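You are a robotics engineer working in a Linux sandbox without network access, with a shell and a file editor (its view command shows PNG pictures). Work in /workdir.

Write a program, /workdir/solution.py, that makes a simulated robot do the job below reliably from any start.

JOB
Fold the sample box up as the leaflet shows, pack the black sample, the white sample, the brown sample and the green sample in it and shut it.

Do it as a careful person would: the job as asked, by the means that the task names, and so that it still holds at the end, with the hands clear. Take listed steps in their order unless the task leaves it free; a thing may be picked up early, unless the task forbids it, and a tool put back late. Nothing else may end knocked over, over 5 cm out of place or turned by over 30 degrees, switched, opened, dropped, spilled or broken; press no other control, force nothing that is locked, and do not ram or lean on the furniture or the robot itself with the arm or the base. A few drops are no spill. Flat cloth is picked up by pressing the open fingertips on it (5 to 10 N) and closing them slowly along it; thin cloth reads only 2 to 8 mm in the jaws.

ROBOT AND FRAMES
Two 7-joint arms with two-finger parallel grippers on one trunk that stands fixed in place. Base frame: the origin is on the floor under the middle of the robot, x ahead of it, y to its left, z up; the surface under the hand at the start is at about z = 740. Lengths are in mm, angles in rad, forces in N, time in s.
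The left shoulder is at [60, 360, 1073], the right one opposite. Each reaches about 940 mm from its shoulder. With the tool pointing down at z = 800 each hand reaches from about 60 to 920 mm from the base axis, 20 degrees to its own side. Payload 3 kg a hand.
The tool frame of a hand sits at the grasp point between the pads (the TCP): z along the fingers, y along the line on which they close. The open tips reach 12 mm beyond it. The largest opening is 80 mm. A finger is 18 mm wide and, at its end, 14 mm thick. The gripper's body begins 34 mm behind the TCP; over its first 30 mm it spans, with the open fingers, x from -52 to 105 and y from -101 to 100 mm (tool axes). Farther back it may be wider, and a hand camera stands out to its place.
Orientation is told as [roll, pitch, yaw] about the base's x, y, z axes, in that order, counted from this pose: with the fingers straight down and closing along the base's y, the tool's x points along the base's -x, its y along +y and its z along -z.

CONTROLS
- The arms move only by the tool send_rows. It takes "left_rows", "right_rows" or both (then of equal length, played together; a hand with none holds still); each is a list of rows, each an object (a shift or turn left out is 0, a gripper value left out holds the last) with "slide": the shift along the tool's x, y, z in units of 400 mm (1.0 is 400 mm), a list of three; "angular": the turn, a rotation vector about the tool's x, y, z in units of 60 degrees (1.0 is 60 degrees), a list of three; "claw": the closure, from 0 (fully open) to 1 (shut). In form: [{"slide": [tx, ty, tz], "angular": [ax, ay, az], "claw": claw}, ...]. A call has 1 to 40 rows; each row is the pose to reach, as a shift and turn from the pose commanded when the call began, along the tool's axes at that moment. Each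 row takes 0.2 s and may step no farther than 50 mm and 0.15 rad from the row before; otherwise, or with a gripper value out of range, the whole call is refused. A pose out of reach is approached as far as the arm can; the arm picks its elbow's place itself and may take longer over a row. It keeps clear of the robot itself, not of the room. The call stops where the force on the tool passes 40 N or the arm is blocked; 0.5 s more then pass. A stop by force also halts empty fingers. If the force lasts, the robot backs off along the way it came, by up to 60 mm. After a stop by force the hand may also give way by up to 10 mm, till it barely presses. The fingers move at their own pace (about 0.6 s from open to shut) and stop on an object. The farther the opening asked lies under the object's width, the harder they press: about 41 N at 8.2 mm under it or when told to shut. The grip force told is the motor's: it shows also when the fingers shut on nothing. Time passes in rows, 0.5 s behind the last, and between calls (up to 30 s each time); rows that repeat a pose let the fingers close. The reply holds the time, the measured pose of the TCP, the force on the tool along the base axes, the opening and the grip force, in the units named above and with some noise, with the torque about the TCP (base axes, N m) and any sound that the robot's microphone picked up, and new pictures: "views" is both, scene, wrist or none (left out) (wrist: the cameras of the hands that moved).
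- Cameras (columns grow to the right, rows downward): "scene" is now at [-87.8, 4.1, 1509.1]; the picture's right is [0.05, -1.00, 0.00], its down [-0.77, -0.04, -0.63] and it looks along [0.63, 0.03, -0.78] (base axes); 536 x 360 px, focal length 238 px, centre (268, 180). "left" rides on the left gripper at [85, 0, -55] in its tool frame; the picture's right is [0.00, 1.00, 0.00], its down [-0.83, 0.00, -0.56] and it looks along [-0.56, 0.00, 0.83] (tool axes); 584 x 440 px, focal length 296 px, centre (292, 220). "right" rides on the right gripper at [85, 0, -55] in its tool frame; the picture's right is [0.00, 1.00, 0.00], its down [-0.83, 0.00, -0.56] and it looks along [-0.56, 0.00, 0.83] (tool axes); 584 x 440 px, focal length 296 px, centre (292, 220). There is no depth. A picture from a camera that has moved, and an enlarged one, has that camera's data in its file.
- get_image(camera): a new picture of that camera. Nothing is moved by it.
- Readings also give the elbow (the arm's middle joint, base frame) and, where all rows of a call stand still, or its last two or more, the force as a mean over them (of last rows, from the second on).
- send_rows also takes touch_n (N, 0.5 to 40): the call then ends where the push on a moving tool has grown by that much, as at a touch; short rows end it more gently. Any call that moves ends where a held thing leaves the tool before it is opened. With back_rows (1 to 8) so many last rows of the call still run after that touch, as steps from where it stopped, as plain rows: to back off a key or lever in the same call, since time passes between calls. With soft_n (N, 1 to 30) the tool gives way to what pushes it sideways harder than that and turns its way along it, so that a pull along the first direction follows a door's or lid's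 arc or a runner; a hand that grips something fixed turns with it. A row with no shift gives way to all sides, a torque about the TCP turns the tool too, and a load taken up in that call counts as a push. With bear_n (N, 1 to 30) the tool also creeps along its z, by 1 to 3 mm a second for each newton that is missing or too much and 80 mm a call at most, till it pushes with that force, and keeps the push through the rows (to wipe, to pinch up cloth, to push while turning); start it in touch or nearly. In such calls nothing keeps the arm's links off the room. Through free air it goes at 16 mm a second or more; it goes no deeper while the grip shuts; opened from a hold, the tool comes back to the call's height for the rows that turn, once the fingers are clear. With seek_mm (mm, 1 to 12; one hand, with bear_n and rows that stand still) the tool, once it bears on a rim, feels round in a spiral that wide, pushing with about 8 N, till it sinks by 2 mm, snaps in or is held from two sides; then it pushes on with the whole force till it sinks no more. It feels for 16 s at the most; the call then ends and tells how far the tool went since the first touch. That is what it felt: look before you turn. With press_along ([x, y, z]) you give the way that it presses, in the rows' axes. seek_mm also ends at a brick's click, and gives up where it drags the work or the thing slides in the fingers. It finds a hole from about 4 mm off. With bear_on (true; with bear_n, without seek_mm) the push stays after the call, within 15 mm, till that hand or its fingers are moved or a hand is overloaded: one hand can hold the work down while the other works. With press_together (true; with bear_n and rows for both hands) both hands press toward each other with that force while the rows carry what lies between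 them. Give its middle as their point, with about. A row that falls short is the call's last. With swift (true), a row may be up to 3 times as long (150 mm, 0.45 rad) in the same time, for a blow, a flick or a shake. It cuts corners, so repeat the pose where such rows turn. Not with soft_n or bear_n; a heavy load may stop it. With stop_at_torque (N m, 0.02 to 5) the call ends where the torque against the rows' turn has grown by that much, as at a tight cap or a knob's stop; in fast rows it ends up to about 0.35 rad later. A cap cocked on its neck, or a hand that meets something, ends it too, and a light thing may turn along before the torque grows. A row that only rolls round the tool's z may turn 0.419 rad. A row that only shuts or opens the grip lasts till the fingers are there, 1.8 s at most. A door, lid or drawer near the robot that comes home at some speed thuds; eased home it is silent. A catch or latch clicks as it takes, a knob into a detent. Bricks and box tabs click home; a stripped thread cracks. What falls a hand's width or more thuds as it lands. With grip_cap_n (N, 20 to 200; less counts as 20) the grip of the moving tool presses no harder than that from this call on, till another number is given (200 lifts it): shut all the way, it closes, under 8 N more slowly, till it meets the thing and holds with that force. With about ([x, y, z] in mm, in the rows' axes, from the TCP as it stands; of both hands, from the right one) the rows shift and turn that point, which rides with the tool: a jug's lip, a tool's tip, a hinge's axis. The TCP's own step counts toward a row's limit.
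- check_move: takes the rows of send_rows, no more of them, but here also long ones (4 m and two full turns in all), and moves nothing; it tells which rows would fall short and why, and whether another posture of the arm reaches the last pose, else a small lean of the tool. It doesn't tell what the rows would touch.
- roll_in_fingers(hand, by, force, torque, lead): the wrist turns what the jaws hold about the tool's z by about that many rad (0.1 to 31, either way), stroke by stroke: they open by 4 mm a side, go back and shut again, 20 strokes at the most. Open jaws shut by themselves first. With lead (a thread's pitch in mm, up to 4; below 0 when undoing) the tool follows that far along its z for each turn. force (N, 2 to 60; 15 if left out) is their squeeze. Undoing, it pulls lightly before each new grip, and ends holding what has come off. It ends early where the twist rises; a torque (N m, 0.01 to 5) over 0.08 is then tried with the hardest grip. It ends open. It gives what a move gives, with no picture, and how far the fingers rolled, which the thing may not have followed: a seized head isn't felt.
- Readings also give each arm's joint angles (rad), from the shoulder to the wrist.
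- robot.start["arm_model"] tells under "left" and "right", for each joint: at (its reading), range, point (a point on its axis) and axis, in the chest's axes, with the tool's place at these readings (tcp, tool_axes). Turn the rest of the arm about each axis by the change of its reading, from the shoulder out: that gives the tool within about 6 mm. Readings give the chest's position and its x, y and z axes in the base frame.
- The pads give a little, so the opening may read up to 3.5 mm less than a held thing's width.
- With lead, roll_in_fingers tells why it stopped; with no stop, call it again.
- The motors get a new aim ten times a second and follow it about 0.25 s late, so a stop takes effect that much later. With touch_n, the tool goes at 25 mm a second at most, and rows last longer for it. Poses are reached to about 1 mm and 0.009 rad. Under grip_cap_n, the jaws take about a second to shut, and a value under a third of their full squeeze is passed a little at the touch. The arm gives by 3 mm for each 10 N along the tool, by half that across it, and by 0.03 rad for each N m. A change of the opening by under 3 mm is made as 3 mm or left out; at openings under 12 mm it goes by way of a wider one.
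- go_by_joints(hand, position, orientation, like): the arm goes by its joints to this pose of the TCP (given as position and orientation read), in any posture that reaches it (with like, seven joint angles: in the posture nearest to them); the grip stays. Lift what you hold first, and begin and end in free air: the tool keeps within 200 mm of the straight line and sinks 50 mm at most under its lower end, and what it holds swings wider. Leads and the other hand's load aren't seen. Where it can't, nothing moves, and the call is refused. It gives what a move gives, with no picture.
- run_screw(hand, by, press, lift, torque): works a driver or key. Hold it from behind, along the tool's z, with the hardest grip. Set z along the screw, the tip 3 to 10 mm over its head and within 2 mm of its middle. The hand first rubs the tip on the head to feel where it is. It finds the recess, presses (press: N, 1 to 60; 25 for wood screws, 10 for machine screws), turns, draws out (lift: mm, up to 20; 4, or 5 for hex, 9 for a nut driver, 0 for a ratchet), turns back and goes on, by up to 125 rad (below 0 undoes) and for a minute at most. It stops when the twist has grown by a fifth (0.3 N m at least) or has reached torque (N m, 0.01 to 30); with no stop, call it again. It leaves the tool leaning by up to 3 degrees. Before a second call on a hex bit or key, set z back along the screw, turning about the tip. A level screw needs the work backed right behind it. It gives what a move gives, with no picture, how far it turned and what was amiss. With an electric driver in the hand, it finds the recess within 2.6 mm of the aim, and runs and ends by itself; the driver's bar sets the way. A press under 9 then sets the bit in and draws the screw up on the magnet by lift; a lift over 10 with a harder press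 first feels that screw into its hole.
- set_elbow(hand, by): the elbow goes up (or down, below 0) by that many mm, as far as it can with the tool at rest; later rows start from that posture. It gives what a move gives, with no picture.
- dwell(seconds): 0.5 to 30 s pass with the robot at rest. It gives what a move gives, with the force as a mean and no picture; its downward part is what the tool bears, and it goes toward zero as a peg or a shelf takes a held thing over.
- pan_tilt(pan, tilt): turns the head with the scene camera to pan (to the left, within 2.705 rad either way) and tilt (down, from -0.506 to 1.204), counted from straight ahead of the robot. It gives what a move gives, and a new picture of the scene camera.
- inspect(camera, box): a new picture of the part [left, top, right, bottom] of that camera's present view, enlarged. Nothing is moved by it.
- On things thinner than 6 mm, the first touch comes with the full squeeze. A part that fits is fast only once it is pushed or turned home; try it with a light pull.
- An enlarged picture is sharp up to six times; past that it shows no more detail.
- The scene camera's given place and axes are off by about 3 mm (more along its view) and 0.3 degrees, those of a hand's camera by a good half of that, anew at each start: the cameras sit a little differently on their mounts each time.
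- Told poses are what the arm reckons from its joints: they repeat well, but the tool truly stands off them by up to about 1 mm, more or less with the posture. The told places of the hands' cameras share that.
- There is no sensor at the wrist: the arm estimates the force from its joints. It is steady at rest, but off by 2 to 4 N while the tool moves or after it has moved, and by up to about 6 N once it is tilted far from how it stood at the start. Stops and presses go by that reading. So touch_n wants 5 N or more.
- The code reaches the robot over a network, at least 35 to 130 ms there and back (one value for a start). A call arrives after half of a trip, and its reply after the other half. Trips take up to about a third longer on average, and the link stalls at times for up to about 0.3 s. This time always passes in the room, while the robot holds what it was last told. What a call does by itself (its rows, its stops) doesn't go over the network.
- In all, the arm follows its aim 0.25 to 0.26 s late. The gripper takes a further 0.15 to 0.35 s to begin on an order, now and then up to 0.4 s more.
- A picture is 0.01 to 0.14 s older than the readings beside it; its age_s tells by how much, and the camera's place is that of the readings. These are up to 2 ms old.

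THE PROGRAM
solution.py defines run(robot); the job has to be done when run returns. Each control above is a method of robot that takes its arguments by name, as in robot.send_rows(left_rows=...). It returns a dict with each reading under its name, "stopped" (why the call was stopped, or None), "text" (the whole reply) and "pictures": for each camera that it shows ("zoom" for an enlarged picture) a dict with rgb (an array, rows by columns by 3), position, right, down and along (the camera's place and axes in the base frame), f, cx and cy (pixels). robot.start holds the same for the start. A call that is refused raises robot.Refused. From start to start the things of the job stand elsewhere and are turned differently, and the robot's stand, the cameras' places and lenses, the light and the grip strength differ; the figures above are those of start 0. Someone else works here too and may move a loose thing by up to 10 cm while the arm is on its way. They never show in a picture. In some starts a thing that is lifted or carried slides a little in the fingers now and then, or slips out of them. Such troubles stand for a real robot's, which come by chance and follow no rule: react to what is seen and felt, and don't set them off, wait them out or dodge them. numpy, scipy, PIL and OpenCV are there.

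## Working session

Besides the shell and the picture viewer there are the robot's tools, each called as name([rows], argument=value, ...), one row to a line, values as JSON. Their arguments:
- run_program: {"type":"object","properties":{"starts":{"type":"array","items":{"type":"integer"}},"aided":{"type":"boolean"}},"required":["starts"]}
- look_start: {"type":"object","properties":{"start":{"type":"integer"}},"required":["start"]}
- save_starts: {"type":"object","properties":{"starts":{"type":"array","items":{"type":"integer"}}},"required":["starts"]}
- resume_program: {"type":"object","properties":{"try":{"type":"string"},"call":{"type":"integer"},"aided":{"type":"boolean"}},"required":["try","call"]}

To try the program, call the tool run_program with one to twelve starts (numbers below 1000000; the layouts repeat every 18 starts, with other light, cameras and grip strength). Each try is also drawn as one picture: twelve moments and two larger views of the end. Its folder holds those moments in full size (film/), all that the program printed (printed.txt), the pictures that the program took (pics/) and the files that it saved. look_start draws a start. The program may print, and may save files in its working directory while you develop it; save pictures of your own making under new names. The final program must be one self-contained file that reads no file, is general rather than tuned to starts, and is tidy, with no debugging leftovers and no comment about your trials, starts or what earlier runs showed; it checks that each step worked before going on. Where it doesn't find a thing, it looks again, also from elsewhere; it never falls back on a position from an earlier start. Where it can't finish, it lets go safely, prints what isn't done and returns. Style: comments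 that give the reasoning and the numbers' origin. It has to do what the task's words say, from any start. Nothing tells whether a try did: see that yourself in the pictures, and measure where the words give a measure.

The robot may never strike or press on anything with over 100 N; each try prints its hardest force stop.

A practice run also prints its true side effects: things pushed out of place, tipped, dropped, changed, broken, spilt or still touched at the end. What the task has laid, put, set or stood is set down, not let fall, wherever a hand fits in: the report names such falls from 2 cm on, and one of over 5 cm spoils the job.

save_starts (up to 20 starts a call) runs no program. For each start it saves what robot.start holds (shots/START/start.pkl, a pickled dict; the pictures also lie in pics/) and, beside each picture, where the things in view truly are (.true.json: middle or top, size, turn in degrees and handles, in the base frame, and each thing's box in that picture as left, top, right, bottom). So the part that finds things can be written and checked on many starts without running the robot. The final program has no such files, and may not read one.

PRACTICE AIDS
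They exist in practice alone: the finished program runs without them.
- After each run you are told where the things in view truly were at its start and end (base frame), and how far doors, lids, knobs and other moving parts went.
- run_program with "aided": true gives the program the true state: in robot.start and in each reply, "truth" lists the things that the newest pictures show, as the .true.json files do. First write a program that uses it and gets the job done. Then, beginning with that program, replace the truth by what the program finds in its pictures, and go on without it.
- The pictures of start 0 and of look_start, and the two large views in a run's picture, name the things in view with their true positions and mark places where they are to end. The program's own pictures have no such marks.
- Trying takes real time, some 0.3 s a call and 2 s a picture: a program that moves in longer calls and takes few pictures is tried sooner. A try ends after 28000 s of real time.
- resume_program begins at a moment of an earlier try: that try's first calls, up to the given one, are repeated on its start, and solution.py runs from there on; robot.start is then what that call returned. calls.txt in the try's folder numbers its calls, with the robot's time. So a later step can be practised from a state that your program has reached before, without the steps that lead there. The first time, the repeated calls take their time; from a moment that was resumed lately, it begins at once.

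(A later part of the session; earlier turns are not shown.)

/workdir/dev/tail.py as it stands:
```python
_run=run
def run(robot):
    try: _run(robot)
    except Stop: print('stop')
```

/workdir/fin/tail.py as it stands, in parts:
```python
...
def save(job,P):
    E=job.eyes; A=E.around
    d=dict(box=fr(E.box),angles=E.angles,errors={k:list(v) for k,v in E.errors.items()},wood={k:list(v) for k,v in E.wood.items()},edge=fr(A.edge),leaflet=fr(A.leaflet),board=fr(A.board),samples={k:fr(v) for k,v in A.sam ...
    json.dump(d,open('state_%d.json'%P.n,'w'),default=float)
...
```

run_program(starts=[131,132,134,135,137,139,140,141,142,143,144,145])

```text
start 131: the program ran to its end; ended at 892 s after 507 calls; force stops 0; side effects: none; picture: runs/114_start131/film.png
truly, at the start (base frame, mm): sample box middle [479.0, 236.0, 741.0], turned -106.0 degrees; sample middle [294.0, -76.0, 762.0], turned -68.0 degrees; sample box inside top [481.0, 235.0, 743.0], turned -106.0 degrees; sample middle [368.0, -51.0, 762.0], turned -75.0 degrees; sample middle [442.0, -25.0, 762.0], turned -73.0 degrees; sample middle [516.0, 0.0, 762.0], turned -66.0 degrees; sample board middle [405.0, -38.0, 746.0], turned -71.0 degrees; sample box right back ear middle [544.0, 90.0, 741.0], turned to 0.0 degrees (shut 90.0, open 0.0); sample box left side middle [513.0, 354.0, 741.0], turned to 0.0 degrees (shut 90.0, open 0.0); sample box right side middle [445.0, 117.0, 741.0], turned to 0.0 degrees (shut 90.0, open 0.0); sample box left back ear middle [612.0, 326.0, 741.0], turned to 0.0 degrees (shut 90.0, open 0.0); sample box left front ear middle [412.0, 383.0, 741.0], turned to -0.0 degrees (shut 90.0, open 0.0); sample box right lid wing middle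 [644.0, 71.0, 741.0], turned to 0.0 degrees (shut 90.0, open 0.0); sample box back wall middle [579.0, 208.0, 741.0], turned to -0.0 degrees (shut 90.0, open 0.0); sample box front wall middle [380.0, 264.0, 741.0], turned to -0.0 degrees (shut 90.0, open 0.0); sample box right front ear middle [344.0, 147.0, 741.0], turned to -0.0 degrees (shut 90.0, open 0.0)
truly, at the end (base frame, mm): sample box inside top [492.0, 135.0, 743.0], turned -98.0 degrees; box leaflet middle [716.0, 613.0, 873.0], turned -104.0 degrees; sample box left side middle [504.0, 236.0, 763.0], turned to 89.9 degrees (shut 90.0, open 0.0); sample box left lid wing middle [506.0, 232.0, 765.0], turned to 87.5 degrees (shut 90.0, open 0.0); sample box left back ear middle [578.0, 201.0, 763.0], turned to 90.0 degrees (shut 90.0, open 0.0); sample box wall top middle [413.0, 146.0, 785.0], turned to 80.5 degrees (shut 90.0, open 0.0); sample box front wall middle [410.0, 146.0, 763.0], turned to 89.4 degrees (shut 90.0, open 0.0); sample box inner wall middle [417.0, 145.0, 765.0], turned to 98.5 degrees (shut 90.0, open 0.0); sample box lid flap middle [423.0, 145.0, 762.0], turned to 100.5 degrees (shut 90.0, open 0.0)
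truly, parts that move: sample box right back ear turns from 90 (shut) to 0 (open) degrees: 0 at the start, -14.7 to 145.9 on the way, 90.1 at the end; sample box left side turns from 90 (shut) to 0 (open) degrees: 0 at the start, 0 to 143.6 on the way, 89.9 at the end; sample box right side turns from 90 (shut) to 0 (open) degrees: 0 at the start, 0 to 141.4 on the way, 88.7 at the end; sample box left back ear turns from 90 (shut) to 0 (open) degrees: 0 at the start, -21.4 to 147.2 on the way, 90 at the end; sample box left front ear turns from 90 (shut) to 0 (open) degrees: -0 at the start, -21.5 to 148.8 on the way, 89.6 at the end; sample box right lid wing turns from 90 (shut) to 0 (open) degrees: 0 at the start, 0 to 101.6 on the way, 86.6 at the end; sample box back wall turns from 90 (shut) to 0 (open) degrees: -0 at the start, -0.9 to 90.6 on the way, 90.6 at the end; sample box front wall turns from 90 (shut) to 0 (open) degrees: -0 at the start, -0 to 90.8 on the way, 89.4 at the end

start 132: the program ran to its end; ended at 837 s after 463 calls; force stops 0; side effects: none; picture: runs/114_start132/film.png
truly, at the start (base frame, mm): sample box middle [568.0, 156.0, 741.0], turned -97.0 degrees; sample middle [471.0, -169.0, 762.0], turned -76.0 degrees; sample box inside top [570.0, 156.0, 743.0], turned -97.0 degrees; sample middle [548.0, -154.0, 762.0], turned -83.0 degrees; sample middle [624.0, -138.0, 762.0], turned -81.0 degrees; sample middle [701.0, -123.0, 762.0], turned -74.0 degrees; sample board middle [586.0, -146.0, 746.0], turned -79.0 degrees; sample box front wall middle [466.0, 168.0, 741.0], turned to -0.0 degrees (shut 90.0, open 0.0); sample box wall top middle [441.0, 171.0, 741.0], turned to -0.0 degrees (shut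 90.0, open 0.0); sample box inner wall middle [417.0, 174.0, 741.0], turned to -0.0 degrees (shut 90.0, open 0.0); sample box left front ear middle [478.0, 291.0, 741.0], turned to -0.0 degrees (shut 90.0, open 0.0); sample box left side middle [583.0, 279.0, 741.0], turned to 0.0 degrees (shut 90.0, open 0.0); sample box right front ear middle [449.0, 46.0, 741.0], turned to -0.0 degrees (shut 90.0, open 0.0); sample box right side middle [554.0, 34.0, 741.0], turned to 0.0 degrees (shut 90.0, open 0.0); sample box back wall middle [671.0, 144.0, 741.0], turned to -0.0 degrees (shut 90.0, open 0.0); sample box left back ear middle [685.0, 266.0, 741.0], turned to 0.0 degrees (shut 90.0, open 0.0)
truly, at the end (base frame, mm): sample box inside top [494.0, 97.0, 743.0], turned -89.0 degrees; sample box left side middle [490.0, 199.0, 763.0], turned to 89.8 degrees (shut 90.0, open 0.0); sample box left lid wing middle [493.0, 195.0, 765.0], turned to 87.5 degrees (shut 90.0, open 0.0); sample box left front ear middle [412.0, 170.0, 763.0], turned to 89.6 degrees (shut 90.0, open 0.0)
truly, parts that move: sample box front wall turns from 90 (shut) to 0 (open) degrees: -0 at the start, -0 to 90.6 on the way, 89.4 at the end; sample box wall top turns from 90 (shut) to 0 (open) degrees: -0 at the start, -0 to 98.3 on the way, 79.2 at the end; sample box inner wall turns from 90 (shut) to 0 (open) degrees: -0 at the start, -0 to 109.4 on the way, 99.6 at the end; sample box left front ear turns from 90 (shut) to 0 (open) degrees: -0 at the start, -22.1 to 144.5 on the way, 89.6 at the end; sample box left side turns from 90 (shut) to 0 (open) degrees: 0 at the start, 0 to 143.8 on the way, 89.8 at the end; sample box right front ear turns from 90 (shut) to 0 (open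) degrees: -0 at the start, -17.4 to 149.6 on the way, 89.5 at the end; sample box right side turns from 90 (shut) to 0 (open) degrees: 0 at the start, 0 to 142.1 on the way, 88.6 at the end; sample box back wall turns from 90 (shut) to 0 (open) degrees: -0 at the start, -1 to 90.6 on the way, 90.6 at the end

start 134: the program ran to its end; ended at 970 s after 526 calls; force stops 0; side effects: none; picture: runs/114_start134/film.png
truly, at the start (base frame, mm): sample box middle [525.0, 168.0, 741.0], turned -84.0 degrees; sample middle [606.0, -26.0, 762.0], turned 102.0 degrees; sample box inside top [527.0, 168.0, 743.0], turned -84.0 degrees; sample middle [529.0, -39.0, 762.0], turned 95.0 degrees; sample middle [452.0, -51.0, 762.0], turned 97.0 degrees; sample middle [374.0, -63.0, 762.0], turned 104.0 degrees; sample board middle [490.0, -45.0, 746.0], turned 99.0 degrees; sample box right front ear middle [433.0, 34.0, 741.0], turned to -0.0 degrees (shut 90.0, open 0.0); sample box right side middle [538.0, 45.0, 741.0], turned to 0.0 degrees (shut 90.0, open 0.0); sample box left back ear middle [614.0, 301.0, 741.0], turned to 0.0 degrees (shut 90.0, open 0.0); sample box right back ear middle [640.0, 57.0, 741.0], turned to 0.0 degrees (shut 90.0, open 0.0); sample box back wall middle [628.0, 179.0, 741.0], turned to -0.0 degrees (shut 90.0, open 0.0); sample box left lid wing middle [716.0, 302.0, 741.0], turned to 0.0 degrees (shut 90.0, open 0.0); sample box left side middle [512.0, 290.0, 741.0], turned to 0.0 degrees (shut 90.0, open 0.0); sample box lid middle [725.0, 189.0, 741.0], turned to 0.0 degrees (shut 90.0, open 0.0); sample box front wall middle [422.0, 157.0, 741.0], turned to -0.0 degrees (shut 90.0, open 0.0)
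truly, at the end (base frame, mm): sample box inside top [489.0, 157.0, 743.0], turned -98.0 degrees; box leaflet middle [710.0, 597.0, 873.0], turned -75.0 degrees; sample box left front ear middle [420.0, 242.0, 763.0], turned to 89.6 degrees (shut 90.0, open 0.0); sample box left side middle [501.0, 258.0, 763.0], turned to 89.9 degrees (shut 90.0, open 0.0); sample box left lid wing middle [503.0, 254.0, 765.0], turned to 87.5 degrees (shut 90.0, open 0.0); sample box left back ear middle [575.0, 223.0, 763.0], turned to 90.0 degrees (shut 90.0, open 0.0); sample box wall top middle [409.0, 168.0, 785.0], turned to 80.2 degrees (shut 90.0, open 0.0); sample box front wall middle [406.0, 169.0, 763.0], turned to 89.4 degrees (shut 90.0, open 0.0); sample box inner wall middle [413.0, 168.0, 765.0], turned to 98.7 degrees (shut 90.0, open 0.0); sample box lid flap middle [421.0, 167.0, 761.0], turned to 102.0 degrees (shut 90.0, open 0.0); sample box lid middle [492.0, 157.0, 781.0], turned to 91.9 degrees (shut 90.0, open 0.0)
truly, parts that move: sample box right front ear turns from 90 (shut) to 0 (open) degrees: -0 at the start, -13.4 to 150.7 on the way, 89.6 at the end; sample box right side turns from 90 (shut) to 0 (open) degrees: 0 at the start, 0 to 140.8 on the way, 90.5 at the end; sample box left back ear turns from 90 (shut) to 0 (open) degrees: 0 at the start, -21.3 to 148 on the way, 90 at the end; sample box right back ear turns from 90 (shut) to 0 (open) degrees: 0 at the start, -13.4 to 148.6 on the way, 90.1 at the end; sample box back wall turns from 90 (shut) to 0 (open) degrees: -0 at the start, -0.9 to 90.6 on the way, 90.6 at the end; sample box left lid wing turns from 90 (shut) to 0 (open) degrees: 0 at the start, 0 to 100.1 on the way, 87.5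 at the end; sample box left side turns from 90 (shut) to 0 (open) degrees: 0 at the start, 0 to 143.6 on the way, 89.9 at the end; sample box lid turns from 90 (shut) to 0 (open) degrees: 0 at the start, 0 to 91.9 on the way, 91.9 at the end
Trouble with the flap: a hand cannot reach its place
Trouble with the black sample: a hand cannot reach its place

start 135: the program ran to its end; ended at 873 s after 475 calls; force stops 0; side effects: none; picture: runs/114_start135/film.png
truly, at the start (base frame, mm): sample box middle [543.0, 128.0, 741.0], turned -74.0 degrees; sample middle [562.0, -82.0, 762.0], turned -112.0 degrees; sample box inside top [545.0, 129.0, 743.0], turned -74.0 degrees; sample middle [633.0, -116.0, 762.0], turned -119.0 degrees; sample middle [703.0, -150.0, 762.0], turned -117.0 degrees; sample middle [774.0, -183.0, 762.0], turned -110.0 degrees; sample box left back ear middle [609.0, 275.0, 741.0], turned to 0.0 degrees (shut 90.0, open 0.0); sample box left side middle [510.0, 247.0, 741.0], turned to 0.0 degrees (shut 90.0, open 0.0); sample box back wall middle [643.0, 157.0, 741.0], turned to -0.0 degrees (shut 90.0, open 0.0); sample box left lid wing middle [709.0, 293.0, 741.0], turned to 0.0 degrees (shut 90.0, open 0.0); sample box left front ear middle [409.0, 218.0, 741.0], turned to -0.0 degrees (shut 90.0, open 0.0); sample box lid middle [737.0, 183.0, 741.0], turned to 0.0 degrees (shut 90.0, open 0.0); sample box front wall middle [444.0, 100.0, 741.0], turned to -0.0 degrees (shut 90.0, open 0.0); sample box wall top middle [420.0, 94.0, 741.0], turned to -0.0 degrees (shut 90.0, open 0.0); sample board middle [668.0, -133.0, 746.0], turned -115.0 degrees; sample box right front ear middle [476.0, -19.0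, 741.0], turned to -0.0 degrees (shut 90.0, open 0.0)
truly, at the end (base frame, mm): sample box inside top [529.0, 76.0, 743.0], turned -99.0 degrees; box leaflet middle [749.0, 544.0, 873.0], turned -101.0 degrees; sample box left front ear middle [462.0, 161.0, 763.0], turned to 89.5 degrees (shut 90.0, open 0.0); sample box left side middle [543.0, 176.0, 763.0], turned to 89.8 degrees (shut 90.0, open 0.0); sample box left lid wing middle [545.0, 172.0, 764.0], turned to 87.5 degrees (shut 90.0, open 0.0)
truly, parts that move: sample box left back ear turns from 90 (shut) to 0 (open) degrees: 0 at the start, -19 to 145.9 on the way, 90 at the end; sample box left side turns from 90 (shut) to 0 (open) degrees: 0 at the start, 0 to 142.7 on the way, 89.8 at the end; sample box back wall turns from 90 (shut) to 0 (open) degrees: -0 at the start, -1.1 to 90.6 on the way, 90.6 at the end; sample box left lid wing turns from 90 (shut) to 0 (open) degrees: 0 at the start, 0 to 102.9 on the way, 87.5 at the end; sample box left front ear turns from 90 (shut) to 0 (open) degrees: -0 at the start, -19 to 150.7 on the way, 89.5 at the end; sample box lid turns from 90 (shut) to 0 (open) degrees: 0 at the start, 0 to 92.1 on the way, 92.1 at the end; sample box front wall turns from 90 (shut) to 0 (open) degrees: -0 at the start, -0 to 90.9 on the way, 89.4 at the end; sample box wall top turns from 90 (shut) to 0 (open) degrees: -0 at the start, -0 to 98.2 on the way, 80.2 at the end

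start 137: the program ran to its end; ended at 882 s after 498 calls; force stops 0; side effects: none; picture: runs/114_start137/film.png
truly, at the start (base frame, mm): sample box middle [594.0, 144.0, 741.0], turned -67.0 degrees; sample middle [674.0, -75.0, 762.0], turned 98.0 degrees; sample box inside top [596.0, 145.0, 743.0], turned -67.0 degrees; sample middle [596.0, -82.0, 762.0], turned 91.0 degrees; sample middle [518.0, -88.0, 762.0], turned 93.0 degrees; sample middle [440.0, -95.0, 762.0], turned 100.0 degrees; sample box left front ear middle [449.0, 216.0, 741.0], turned to -0.0 degrees (shut 90.0, open 0.0); sample box front wall middle [499.0, 103.0, 741.0], turned to -0.0 degrees (shut 90.0, open 0.0); sample box left side middle [546.0, 257.0, 741.0], turned to 0.0 degrees (shut 90.0, open 0.0); sample box wall top middle [476.0, 93.0, 741.0], turned to -0.0 degrees (shut 90.0, open 0.0); sample board middle [557.0, -85.0, 746.0], turned 95.0 degrees; sample box inner wall middle [454.0, 84.0, 741.0], turned to 0.0 degrees (shut 90.0, open 0.0); sample box left back ear middle [640.0, 297.0, 741.0], turned to 0.0 degrees (shut 90.0, open 0.0); sample box back wall middle [689.0, 184.0, 741.0], turned to -0.0 degrees (shut 90.0, open 0.0); sample box right front ear middle [546.0, -11.0, 741.0], turned to -0.0 degrees (shut 90.0, open 0.0); sample box right side middle [642.0, 31.0, 741.0], turned to 0.0 degrees (shut 90.0, open 0.0)
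truly, at the end (base frame, mm): sample box inside top [457.0, 154.0, 743.0], turned -91.0 degrees; sample box left side middle [458.0, 255.0, 763.0], turned to 89.8 degrees (shut 90.0, open 0.0); sample box left lid wing middle [460.0, 251.0, 765.0], turned to 87.5 degrees (shut 90.0, open 0.0); sample box left back ear middle [535.0, 229.0, 763.0], turned to 90.1 degrees (shut 90.0, open 0.0); sample box wall top middle [377.0, 155.0, 785.0], turned to 80.5 degrees (shut 90.0, open 0.0); sample box lid middle [460.0, 154.0, 781.0], turned to 91.8 degrees (shut 90.0, open 0.0); sample box inner wall middle [381.0, 155.0, 765.0], turned to 98.4 degrees (shut 90.0, open 0.0); sample box front wall middle [374.0, 155.0, 763.0], turned to 89.4 degrees (shut 90.0, open 0.0); sample box lid flap middle [388.0, 155.0, 761.0], turned to 100.7 degrees (shut 90.0, open 0.0)
truly, parts that move: sample box left front ear turns from 90 (shut) to 0 (open) degrees: -0 at the start, -19.3 to 141.8 on the way, 89.5 at the end; sample box front wall turns from 90 (shut) to 0 (open) degrees: -0 at the start, -0 to 90.7 on the way, 89.4 at the end; sample box left side turns from 90 (shut) to 0 (open) degrees: 0 at the start, 0 to 142.8 on the way, 89.8 at the end; sample box wall top turns from 90 (shut) to 0 (open) degrees: -0 at the start, -0 to 98.4 on the way, 80.5 at the end; sample box inner wall turns from 90 (shut) to 0 (open) degrees: 0 at the start, 0 to 110.2 on the way, 98.4 at the end; sample box left back ear turns from 90 (shut) to 0 (open) degrees: 0 at the start, -19.3 to 152.9 on the way, 90.1 at the end; sample box back wall turns from 90 (shut) to 0 (open) degrees: -0 at the start, -1.1 to 90.6 on the way, 90.6 at the end; sample box right front ear turns from 90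 (shut) to 0 (open) degrees: -0 at the start, -24.2 to 147.6 on the way, 89.5 at the end

start 139: the program ran to its end; ended at 798 s after 467 calls; force stops 0; side effects: none; picture: runs/114_start139/film.png
truly, at the start (base frame, mm): sample box middle [498.0, 56.0, 741.0], turned -88.0 degrees; sample middle [594.0, -215.0, 762.0], turned 83.0 degrees; sample box inside top [500.0, 56.0, 743.0], turned -88.0 degrees; sample middle [517.0, -201.0, 762.0], turned 76.0 degrees; sample middle [441.0, -187.0, 762.0], turned 78.0 degrees; sample middle [364.0, -173.0, 762.0], turned 85.0 degrees; sample box front wall middle [395.0, 52.0, 741.0], turned to -0.0 degrees (shut 90.0, open 0.0); sample box wall top middle [370.0, 50.0, 741.0], turned to -0.0 degrees (shut 90.0, open 0.0); sample box left side middle [493.0, 179.0, 741.0], turned to 0.0 degrees (shut 90.0, open 0.0); sample box back wall middle [601.0, 61.0, 741.0], turned to -0.0 degrees (shut 90.0, open 0.0); sample box right side middle [503.0, -67.0, 741.0], turned to 0.0 degrees (shut 90.0, open 0.0); sample box inner wall middle [346.0, 49.0, 741.0], turned to 0.0 degrees (shut 90.0, open 0.0); sample box left front ear middle [387.0, 174.0, 741.0], turned to -0.0 degrees (shut 90.0, open 0.0); sample box right front ear middle [398.0, -71.0, 741.0], turned to -0.0 degrees (shut 90.0, open 0.0); sample box left back ear middle [595.0, 183.0, 741.0], turned to 0.0 degrees (shut 90.0, open 0.0); sample box right back ear middle [606.0, -62.0, 741.0], turned to 0.0 degrees (shut 90.0, open 0.0)
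truly, at the end (base frame, mm): sample box inside top [446.0, 1.0, 743.0], turned -98.0 degrees; box leaflet middle [757.0, 466.0, 873.0], turned -100.0 degrees; sample board middle [479.0, -194.0, 746.0], turned 80.0 degrees
truly, parts that move: sample box front wall turns from 90 (shut) to 0 (open) degrees: -0 at the start, -0 to 90.7 on the way, 89.4 at the end; sample box wall top turns from 90 (shut) to 0 (open) degrees: -0 at the start, -0 to 98.4 on the way, 80.7 at the end; sample box left side turns from 90 (shut) to 0 (open) degrees: 0 at the start, 0 to 142.6 on the way, 89.7 at the end; sample box back wall turns from 90 (shut) to 0 (open) degrees: -0 at the start, -1 to 90.6 on the way, 90.6 at the end; sample box right side turns from 90 (shut) to 0 (open) degrees: 0 at the start, 0 to 143.7 on the way, 88.7 at the end; sample box inner wall turns from 90 (shut) to 0 (open) degrees: 0 at the start, 0 to 109.7 on the way, 98.2 at the end; sample box left front ear turns from 90 (shut) to 0 (open) degrees: -0 at the start, -18.7 to 145 on the way, 89.5 at the end; sample box right front ear turns from 90 (shut) to 0 (open) degrees: -0 at the start, -21.7 to 150.1 on the way, 89.5 at the end

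start 140: the program ran to its end; ended at 996 s after 558 calls; force stops 1, the hardest at 40 N; side effects: none; picture: runs/114_start140/film.png
truly, at the start (base frame, mm): sample box middle [504.0, 33.0, 741.0], turned -96.0 degrees; sample middle [448.0, -222.0, 762.0], turned -91.0 degrees; sample box inside top [505.0, 33.0, 743.0], turned -96.0 degrees; sample middle [526.0, -227.0, 762.0], turned -98.0 degrees; sample middle [604.0, -233.0, 762.0], turned -96.0 degrees; sample middle [681.0, -239.0, 762.0], turned -89.0 degrees; sample box front wall middle [401.0, 44.0, 741.0], turned to -0.0 degrees (shut 90.0, open 0.0); sample box wall top middle [376.0, 46.0, 741.0], turned to -0.0 degrees (shut 90.0, open 0.0); sample box inner wall middle [352.0, 49.0, 741.0], turned to -0.0 degrees (shut 90.0, open 0.0); sample box left front ear middle [411.0, 166.0, 741.0], turned to 0.0 degrees (shut 90.0, open 0.0); sample box right front ear middle [386.0, -78.0, 741.0], turned to 0.0 degrees (shut 90.0, open 0.0); sample box left side middle [516.0, 156.0, 741.0], turned to 0.0 degrees (shut 90.0, open 0.0); sample board middle [565.0, -230.0, 746.0], turned -94.0 degrees; sample box right side middle [491.0, -89.0, 741.0], turned to 0.0 degrees (shut 90.0, open 0.0); sample box back wall middle [606.0, 23.0, 741.0], turned to -0.0 degrees (shut 90.0, open 0.0); sample box left back ear middle [618.0, 145.0, 741.0], turned to 0.0 degrees (shut 90.0, open 0.0)
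truly, at the end (base frame, mm): sample box inside top [438.0, 36.0, 743.0], turned -83.0 degrees; sample board middle [565.0, -230.0, 746.0], turned -94.0 degrees
truly, parts that move: sample box front wall turns from 90 (shut) to 0 (open) degrees: -0 at the start, -0 to 91.2 on the way, 89.4 at the end; sample box wall top turns from 90 (shut) to 0 (open) degrees: -0 at the start, -0 to 97.6 on the way, 80.3 at the end; sample box inner wall turns from 90 (shut) to 0 (open) degrees: -0 at the start, -0 to 108.8 on the way, 98.7 at the end; sample box left front ear turns from 90 (shut) to 0 (open) degrees: 0 at the start, -24.9 to 157.3 on the way, 89.5 at the end; sample box right front ear turns from 90 (shut) to 0 (open) degrees: 0 at the start, -21.8 to 152.3 on the way, 89.5 at the end; sample box left side turns from 90 (shut) to 0 (open) degrees: 0 at the start, 0 to 144.9 on the way, 89.8 at the end; sample box right side turns from 90 (shut) to 0 (open) degrees: 0 at the start, 0 to 143.7 on the way, 88.7 at the end; sample box back wall turns from 90 (shut) to 0 (open) degrees: -0 at the start, -1 to 90.6 on the way, 90.6 at the end
Trouble with the front wall: stopped in row 3 (right hand): the force on the tool passed its limit at 40 N (the readings are from after the stop); the commanded pose is now the measured one
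Trouble with the brown sample: stopped in row 6 (right hand): the held thing left the tool; the commanded pose is now the measured one
Trouble with the brown sample: it has slid in the fingers

start 141: the program ran to its end; ended at 810 s after 453 calls; force stops 0; side effects: none; picture: runs/114_start141/film.png
truly, at the start (base frame, mm): sample box middle [459.0, 91.0, 741.0], turned -112.0 degrees; sample middle [587.0, -217.0, 762.0], turned 87.0 degrees; sample box inside top [460.0, 90.0, 743.0], turned -112.0 degrees; sample middle [510.0, -209.0, 762.0], turned 80.0 degrees; sample middle [432.0, -200.0, 762.0], turned 82.0 degrees; sample middle [354.0, -192.0, 762.0], turned 89.0 degrees; sample box back wall middle [555.0, 53.0, 741.0], turned to -0.0 degrees (shut 90.0, open 0.0); sample box left back ear middle [599.0, 168.0, 741.0], turned to 0.0 degrees (shut 90.0, open 0.0); sample box lid middle [646.0, 17.0, 741.0], turned to 0.0 degrees (shut 90.0, open 0.0); sample box left side middle [504.0, 205.0, 741.0], turned to 0.0 degrees (shut 90.0, open 0.0); sample box left lid wing middle [690.0, 121.0, 741.0], turned to 0.0 degrees (shut 90.0, open 0.0); sample box right back ear middle [509.0, -61.0, 741.0], turned to 0.0 degrees (shut 90.0, open 0.0); sample box right side middle [414.0, -24.0, 741.0], turned to 0.0 degrees (shut 90.0, open 0.0); sample box right lid wing middle [607.0, -89.0, 741.0], turned to 0.0 degrees (shut 90.0, open 0.0); sample box front wall middle [363.0, 129.0, 741.0], turned to -0.0 degrees (shut 90.0, open 0.0); sample box lid flap middle [733.0, -17.0, 741.0], turned to 0.0 degrees (shut 90.0, open 0.0)
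truly, at the end (base frame, mm): sample box inside top [454.0, 23.0, 743.0], turned -79.0 degrees; box leaflet middle [752.0, 468.0, 873.0], turned -74.0 degrees; sample board middle [471.0, -205.0, 746.0], turned 84.0 degrees
truly, parts that move: sample box back wall turns from 90 (shut) to 0 (open) degrees: -0 at the start, -1 to 90.6 on the way, 90.6 at the end; sample box left back ear turns from 90 (shut) to 0 (open) degrees: 0 at the start, -21.2 to 148.5 on the way, 90 at the end; sample box lid turns from 90 (shut) to 0 (open) degrees: 0 at the start, 0 to 91.7 on the way, 91.7 at the end; sample box left side turns from 90 (shut) to 0 (open) degrees: 0 at the start, 0 to 143.5 on the way, 89.3 at the end; sample box left lid wing turns from 90 (shut) to 0 (open) degrees: 0 at the start, -0.1 to 100.5 on the way, 87.4 at the end; sample box right back ear turns from 90 (shut) to 0 (open) degrees: 0 at the start, -21.5 to 147 on the way, 90 at the end; sample box right side turns from 90 (shut) to 0 (open) degrees: 0 at the start, 0 to 143.6 on the way, 88.6 at the end; sample box right lid wing turns from 90 (shut) to 0 (open) degrees: 0 at the start, 0 to 101.7 on the way, 86.5 at the end

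start 142: the program ran to its end; ended at 854 s after 501 calls; force stops 0; side effects: none; picture: runs/114_start142/film.png
truly, at the start (base frame, mm): sample box middle [426.0, 20.0, 741.0], turned -92.0 degrees; sample middle [435.0, -222.0, 762.0], turned -98.0 degrees; sample box inside top [428.0, 20.0, 743.0], turned -92.0 degrees; sample middle [512.0, -236.0, 762.0], turned -105.0 degrees; sample middle [589.0, -250.0, 762.0], turned -103.0 degrees; sample middle [665.0, -265.0, 762.0], turned -96.0 degrees; sample box lid middle [627.0, 14.0, 741.0], turned to 0.0 degrees (shut 90.0, open 0.0); sample box back wall middle [529.0, 17.0, 741.0], turned to -0.0 degrees (shut 90.0, open 0.0); sample box left lid wing middle [634.0, 127.0, 741.0], turned to 0.0 degrees (shut 90.0, open 0.0); sample box lid flap middle [721.0, 11.0, 741.0], turned to 0.0 degrees (shut 90.0, open 0.0); sample box left back ear middle [532.0, 140.0, 741.0], turned to 0.0 degrees (shut 90.0, open 0.0); sample box right lid wing middle [626.0, -100.0, 741.0], turned to 0.0 degrees (shut 90.0, open 0.0); sample box right back ear middle [525.0, -106.0, 741.0], turned to 0.0 degrees (shut 90.0, open 0.0); sample board middle [550.0, -243.0, 746.0], turned -101.0 degrees; sample box left side middle [430.0, 143.0, 741.0], turned to 0.0 degrees (shut 90.0, open 0.0); sample box right side middle [422.0, -103.0, 741.0], turned to 0.0 degrees (shut 90.0, open 0.0)
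truly, at the end (base frame, mm): sample box inside top [417.0, -42.0, 743.0], turned -79.0 degrees; box leaflet middle [741.0, 409.0, 873.0], turned -82.0 degrees; sample board middle [550.0, -243.0, 746.0], turned -101.0 degrees; drop cloth middle [779.0, -539.0, 765.0], its own corners [[858.0, -636.0, 747.0], [811.0, -542.0, 741.0], [860.0, -462.0, 780.0], [696.0, -536.0, 743.0]], 16% lying open; sample box right side middle [434.0, -142.0, 763.0], turned to 89.4 degrees (shut 90.0, open 0.0)
truly, parts that move: sample box lid turns from 90 (shut) to 0 (open) degrees: 0 at the start, 0 to 92.2 on the way, 92.2 at the end; sample box back wall turns from 90 (shut) to 0 (open) degrees: -0 at the start, -0.9 to 90.6 on the way, 90.6 at the end; sample box left lid wing turns from 90 (shut) to 0 (open) degrees: 0 at the start, 0 to 101.9 on the way, 87.4 at the end; sample box lid flap turns from 90 (shut) to 0 (open) degrees: 0 at the start, 0 to 170.4 on the way, 102.4 at the end; sample box left back ear turns from 90 (shut) to 0 (open) degrees: 0 at the start, -24.1 to 146.4 on the way, 90 at the end; sample box right lid wing turns from 90 (shut) to 0 (open) degrees: 0 at the start, 0 to 101.4 on the way, 86.5 at the end; sample box right back ear turns from 90 (shut) to 0 (open) degrees: 0 at the start, -21 to 152.5 on the way, 90.1 at the end; sample box left side turns from 90 (shut) to 0 (open) degrees: 0 at the start, 0 to 144.6 on the way, 89.4 at the end
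Trouble with the left ears: a hand cannot reach its place

start 143: the program ran to its end; ended at 868 s after 484 calls; force stops 0; side effects: none; picture: runs/114_start143/film.png
truly, at the start (base frame, mm): sample box middle [443.0, 110.0, 741.0], turned -98.0 degrees; sample middle [751.0, -164.0, 762.0], turned 78.0 degrees; sample box inside top [445.0, 109.0, 743.0], turned -98.0 degrees; sample middle [676.0, -145.0, 762.0], turned 71.0 degrees; sample middle [600.0, -125.0, 762.0], turned 73.0 degrees; sample middle [525.0, -105.0, 762.0], turned 80.0 degrees; sample box left back ear middle [563.0, 216.0, 741.0], turned to 0.0 degrees (shut 90.0, open 0.0); sample box back wall middle [545.0, 94.0, 741.0], turned to -0.0 degrees (shut 90.0, open 0.0); sample box left lid wing middle [662.0, 192.0, 741.0], turned to 0.0 degrees (shut 90.0, open 0.0); sample box left side middle [461.0, 231.0, 741.0], turned to 0.0 degrees (shut 90.0, open 0.0); sample box lid middle [642.0, 80.0, 741.0], turned to 0.0 degrees (shut 90.0, open 0.0); sample box right back ear middle [527.0, -27.0, 741.0], turned to 0.0 degrees (shut 90.0, open 0.0); sample box lid flap middle [735.0, 66.0, 741.0], turned to 0.0 degrees (shut 90.0, open 0.0); sample box right lid wing middle [628.0, -33.0, 741.0], turned to 0.0 degrees (shut 90.0, open 0.0); sample box left front ear middle [357.0, 247.0, 741.0], turned to 0.0 degrees (shut 90.0, open 0.0); sample box front wall middle [341.0, 125.0, 741.0], turned to -0.0 degrees (shut 90.0, open 0.0)
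truly, at the end (base frame, mm): sample box inside top [437.0, 46.0, 743.0], turned -98.0 degrees; box leaflet middle [723.0, 500.0, 873.0], turned -87.0 degrees; sample box left side middle [448.0, 147.0, 763.0], turned to 89.8 degrees (shut 90.0, open 0.0)
truly, parts that move: sample box left back ear turns from 90 (shut) to 0 (open) degrees: 0 at the start, -21.4 to 152.3 on the way, 90.1 at the end; sample box back wall turns from 90 (shut) to 0 (open) degrees: -0 at the start, -1 to 90.6 on the way, 90.6 at the end; sample box left lid wing turns from 90 (shut) to 0 (open) degrees: 0 at the start, 0 to 102.8 on the way, 87.5 at the end; sample box left side turns from 90 (shut) to 0 (open) degrees: 0 at the start, 0 to 143.6 on the way, 89.8 at the end; sample box lid turns from 90 (shut) to 0 (open) degrees: 0 at the start, 0 to 92 on the way, 92 at the end; sample box right back ear turns from 90 (shut) to 0 (open) degrees: 0 at the start, -18 to 149 on the way, 89.5 at the end; sample box lid flap turns from 90 (shut) to 0 (open) degrees: 0 at the start, 0 to 168.7 on the way, 101.3 at the end; sample box right lid wing turns from 90 (shut) to 0 (open) degrees: 0 at the start, 0 to 101.9 on the way, 86.5 at the end
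Trouble with the flap: a hand cannot reach its place

start 144: the program ran to its end; ended at 948 s after 548 calls; force stops 0; side effects: sample was let fall 5 cm into its place; picture: runs/114_start144/film.png
truly, at the start (base frame, mm): sample box middle [507.0, 115.0, 741.0], turned 32.0 degrees; sample middle [674.0, -132.0, 762.0], turned 96.0 degrees; sample box inside top [506.0, 116.0, 743.0], turned 32.0 degrees; sample middle [596.0, -136.0, 762.0], turned 89.0 degrees; sample middle [518.0, -140.0, 762.0], turned 91.0 degrees; sample middle [440.0, -144.0, 762.0], turned 98.0 degrees; sample box back wall middle [452.0, 202.0, 741.0], turned to -0.0 degrees (shut 90.0, open 0.0); sample box right back ear middle [557.0, 267.0, 741.0], turned to 0.0 degrees (shut 90.0, open 0.0); sample box right side middle [611.0, 180.0, 741.0], turned to 0.0 degrees (shut 90.0, open 0.0); sample board middle [557.0, -138.0, 746.0], turned 93.0 degrees; sample box lid middle [400.0, 286.0, 741.0], turned to -0.0 degrees (shut 90.0, open 0.0); sample box front wall middle [561.0, 27.0, 741.0], turned to -0.0 degrees (shut 90.0, open 0.0); sample box left back ear middle [348.0, 137.0, 741.0], turned to 0.0 degrees (shut 90.0, open 0.0); sample box right lid wing middle [495.0, 348.0, 741.0], turned to 0.0 degrees (shut 90.0, open 0.0); sample box left side middle [402.0, 50.0, 741.0], turned to 0.0 degrees (shut 90.0, open 0.0); sample box right front ear middle [667.0, 90.0, 741.0], turned to -0.0 degrees (shut 90.0, open 0.0)
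truly, at the end (base frame, mm): sample box middle [451.0, 38.0, 741.0], turned -91.0 degrees; sample middle [431.0, 79.0, 753.0], turned 89.0 degrees; sample box inside top [452.0, 38.0, 743.0], turned -91.0 degrees; sample middle [429.0, -1.0, 753.0], turned 88.0 degrees; sample middle [498.0, -13.0, 753.0], turned 89.0 degrees; sample middle [440.0, -144.0, 762.0], turned 98.0 degrees
truly, parts that move: sample box back wall turns from 90 (shut) to 0 (open) degrees: -0 at the start, -1 to 0.1 on the way, 0 at the end; sample box right back ear turns from 90 (shut) to 0 (open) degrees: 0 at the start, -14.7 to 151.1 on the way, 81.8 at the end; sample box right side turns from 90 (shut) to 0 (open) degrees: 0 at the start, 0 to 141.4 on the way, 91.8 at the end; sample box lid turns from 90 (shut) to 0 (open) degrees: -0 at the start, -0 to 0.2 on the way, -0 at the end; sample box front wall turns from 90 (shut) to 0 (open) degrees: -0 at the start, -0 to 90.7 on the way, 89.4 at the end; sample box left back ear turns from 90 (shut) to 0 (open) degrees: 0 at the start, -17.4 to 142.7 on the way, 82.2 at the end; sample box right lid wing turns from 90 (shut) to 0 (open) degrees: 0 at the start, 0 to 103.3 on the way, 58.2 at the end; sample box left side turns from 90 (shut) to 0 (open) degrees: 0 at the start, 0 to 142.2 on the way, 89.6 at the end
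Trouble with the brown sample: stopped in row 6 (right hand): the held thing left the tool; the commanded pose is now the measured one
Trouble with the brown sample: there is no room for the fingers beside it
Trouble with the brown sample: there is no room for the fingers beside it
Trouble with the brown sample: there is no room for the fingers beside it
Trouble with the brown sample: there is no room for the fingers beside it
Stopped: the brown sample failed five times.  Not done: brown sample, green sample, lid.

start 145: the program ran to its end; ended at 874 s after 514 calls; force stops 0; side effects: none; picture: runs/114_start145/film.png
truly, at the start (base frame, mm): sample box middle [475.0, 21.0, 741.0], turned -78.0 degrees; sample middle [615.0, -318.0, 762.0], turned 73.0 degrees; sample box inside top [477.0, 21.0, 743.0], turned -78.0 degrees; sample middle [541.0, -292.0, 762.0], turned 66.0 degrees; sample middle [468.0, -265.0, 762.0], turned 68.0 degrees; sample middle [395.0, -239.0, 762.0], turned 75.0 degrees; sample box lid middle [672.0, 63.0, 741.0], turned to 0.0 degrees (shut 90.0, open 0.0); sample box back wall middle [576.0, 43.0, 741.0], turned to -0.0 degrees (shut 90.0, open 0.0); sample box right lid wing middle [698.0, -47.0, 741.0], turned to 0.0 degrees (shut 90.0, open 0.0); sample box right back ear middle [601.0, -78.0, 741.0], turned to 0.0 degrees (shut 90.0, open 0.0); sample box lid flap middle [763.0, 82.0, 741.0], turned to 0.0 degrees (shut 90.0, open 0.0); sample box left lid wing middle [651.0, 174.0, 741.0], turned to 0.0 degrees (shut 90.0, open 0.0); sample box left back ear middle [550.0, 163.0, 741.0], turned to 0.0 degrees (shut 90.0, open 0.0); sample board middle [505.0, -279.0, 746.0], turned 70.0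 degrees; sample box right side middle [501.0, -99.0, 741.0], turned to 0.0 degrees (shut 90.0, open 0.0); sample box left side middle [449.0, 142.0, 741.0], turned to 0.0 degrees (shut 90.0, open 0.0)
truly, at the end (base frame, mm): sample box inside top [442.0, -39.0, 743.0], turned -76.0 degrees; sample board middle [505.0, -279.0, 746.0], turned 70.0 degrees; box leaflet middle [765.0, 418.0, 873.0], turned -90.0 degrees
truly, parts that move: sample box lid turns from 90 (shut) to 0 (open) degrees: 0 at the start, 0 to 91.9 on the way, 91.9 at the end; sample box back wall turns from 90 (shut) to 0 (open) degrees: -0 at the start, -1 to 90.6 on the way, 90.6 at the end; sample box right lid wing turns from 90 (shut) to 0 (open) degrees: 0 at the start, 0 to 102.2 on the way, 86 at the end; sample box right back ear turns from 90 (shut) to 0 (open) degrees: 0 at the start, -20.3 to 149.5 on the way, 90.1 at the end; sample box lid flap turns from 90 (shut) to 0 (open) degrees: 0 at the start, 0 to 168.9 on the way, 101.4 at the end; sample box left lid wing turns from 90 (shut) to 0 (open) degrees: 0 at the start, -0.1 to 122.1 on the way, 87.4 at the end; sample box left back ear turns from 90 (shut) to 0 (open) degrees: 0 at the start, -24.7 to 149 on the way, 90 at the end; sample box right side turns from 90 (shut) to 0 (open) degrees: 0 at the start, 0 to 143.2 on the way, 88.7 at the end
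Trouble with the white sample: it has slid in the fingers
```

```bash
cd /workdir; python3 - <<'E'
import glob,json,os
from PIL import Image
fs=sorted(glob.glob('/workdir/runs/114_start144/pics/*_right.png'),key=lambda s:int(os.path.basename(s).split('_')[0]))
W=Image.new('RGB',(876,330))
for i,f in enumerate(fs[-2:]): W.paste(Image.open(f).convert('RGB').resize((438,330)),(i*438,0))
W.save('pics/m144.png')
E
cd fin; grep -n "grip_pose\|survey_pose" f*.py tail.py
```

```text
f5_poses.py:115:def grip_pose(colour, sample, gap):
f5_poses.py:130:def survey_pose(colour, sample):
f5_poses.py:133:    axes = grip_pose(colour, sample, 60).axes
f6_job.py:812:            grip = grip_pose(colour, sample, 80 if by_ends else 53 if inside else 60)
f6_job.py:817:                self.lay_back(grip_pose(colour, eyes.home_of(colour), 80), CARRY)
f6_job.py:840:                self.arms.move({RIGHT: [survey_pose(colour, spot)]}, hold=1)
```

View /workdir/pics/m144.png

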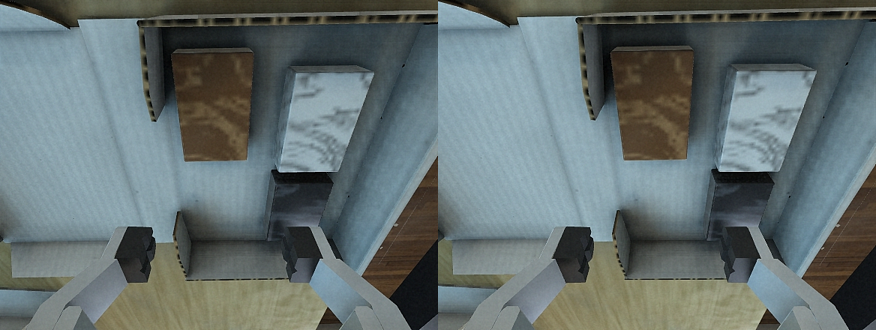

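```bash
cd /workdir/fin; ls; wc -l f*.py; sed -n 95,160p f5_poses.py
```

```text
collect.py
ed.py
ends.py
ex.sh
f1_core.py
f2_model.py
f3_vision.py
f4_plan.py
f5_poses.py
f6_job.py
held.pkl
lay.py
layouts.json
lg.sh
lint.py
mk.py
mock.py
off.py
old
sh.sh
smp.sh
surv.pkl
t1.py
t10.py
t11.py
t12.py
t13.py
t14.py
t15.py
t16.py
t17.py
t18.py
t19.py
t2.py
t20.py
t21.py
t3.py
t4.py
t5.py
t6.py
t7.py
t8.py
t9.py
tail.py
xl.sh
xs
   273 f1_core.py
   143 f2_model.py
   351 f3_vision.py
   139 f4_plan.py
   148 f5_poses.py
  1007 f6_job.py
  2061 total
    v, z = lid_point(90, lid, 135, -CARD / 2)
    return Pose(vec(-55, v + FINGER, z + TIP), tool_axes((-1, 0, 0)), 0)


def flap_push_pose(v, z):
    """The right fingertip in front of the flap, leaning back to keep the hand off the lid."""
    axes = tool_axes((1, 0, 0), (0, sin(25), -cos(25)))
    return Pose(vec(65, v, z) - TIP * axes[:, 2] - FINGER * vec(0, cos(25), sin(25)), axes, 0)


# Two rows of two, with room for a finger before the front row and between the rows.  Each sample
# is held a little off its middle, so that in the back row the far finger passes between the ears.
SLOTS = dict(zip(COLOURS, ((-41, -20), (41, -20), (-41, 48), (41, 48))))
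OFF_MIDDLE = {colour: 5 * np.sign(u) for colour, (u, _) in SLOTS.items()}
GRIP_HEIGHT = 14.5      # of the TCP over a sample's foot: the tips stay 2.5 above what it lies on
CARRY = 44 + 12 + GRIP_HEIGHT       # a sample travels low, 12 over the walls
GENTLY = 2.0            # mm a row toward stone or board: a stop comes a third of a second late
UPRIGHT_REACH = 790.0   # from the shoulder, with the fingers straight down; check_move allows 795


def grip_pose(colour, sample, gap):
    """The hand across a sample, or along it if the gap allows, in the base frame.  Each degree
    of lean adds 3.5 to its reach, and lowers one fingertip."""
    point = sample.origin + GRIP_HEIGHT * UP
    if gap > SAMPLE[0]:
        axes = pointing_down(wrap(sample.yaw + 90, 45, 180))
    else:
        axes = pointing_down(wrap(sample.yaw, 90, 180))
        point -= OFF_MIDDLE[colour] * axes[:, 0]
    far, bearing = polar(point - shoulder(RIGHT))
    lean = np.clip((far - UPRIGHT_REACH) / 3.5, 0, 15)
    return Pose(point + (gap / 2 + FINGER / 2) * sin(lean) * UP,
                turned((sin(bearing), -cos(bearing), 0), lean) @ axes, gap)


def survey_pose(colour, sample):
    """The hand's camera nearly straight over a sample.  Seen aslant, its faces blur its outline
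    and its polished top mirrors the lamps."""
    axes = grip_pose(colour, sample, 60).axes
    return Pose(vec(*sample.place[:2], TABLE + 100) - 35 * axes[:, 0], axes, 60)


def lies_packed(sample, box, others):
    """Whether a sample lies between the walls and leaves room for the others and the fingers."""
    corners = box.to_own(sample.to_base(grid((-0.5, 0.5), (-0.5, 0.5), [0]) * SAMPLE))[:, :2]
    low, high = corners.min(0), corners.max(0)
    return (low > (-103, -77)).all() and (high < (103, 79)).all() and all(
        ((low > SLOTS[other] + half) | (high < SLOTS[other] - half)).any()
        for other in others for half in (vec(37, 24), vec(15, 41)))


def slot_pose(colour, height):
    u, v = SLOTS[colour]
    return Pose(vec(u - OFF_MIDDLE[colour], v, height), tool_axes((1, 0, 0)))
```

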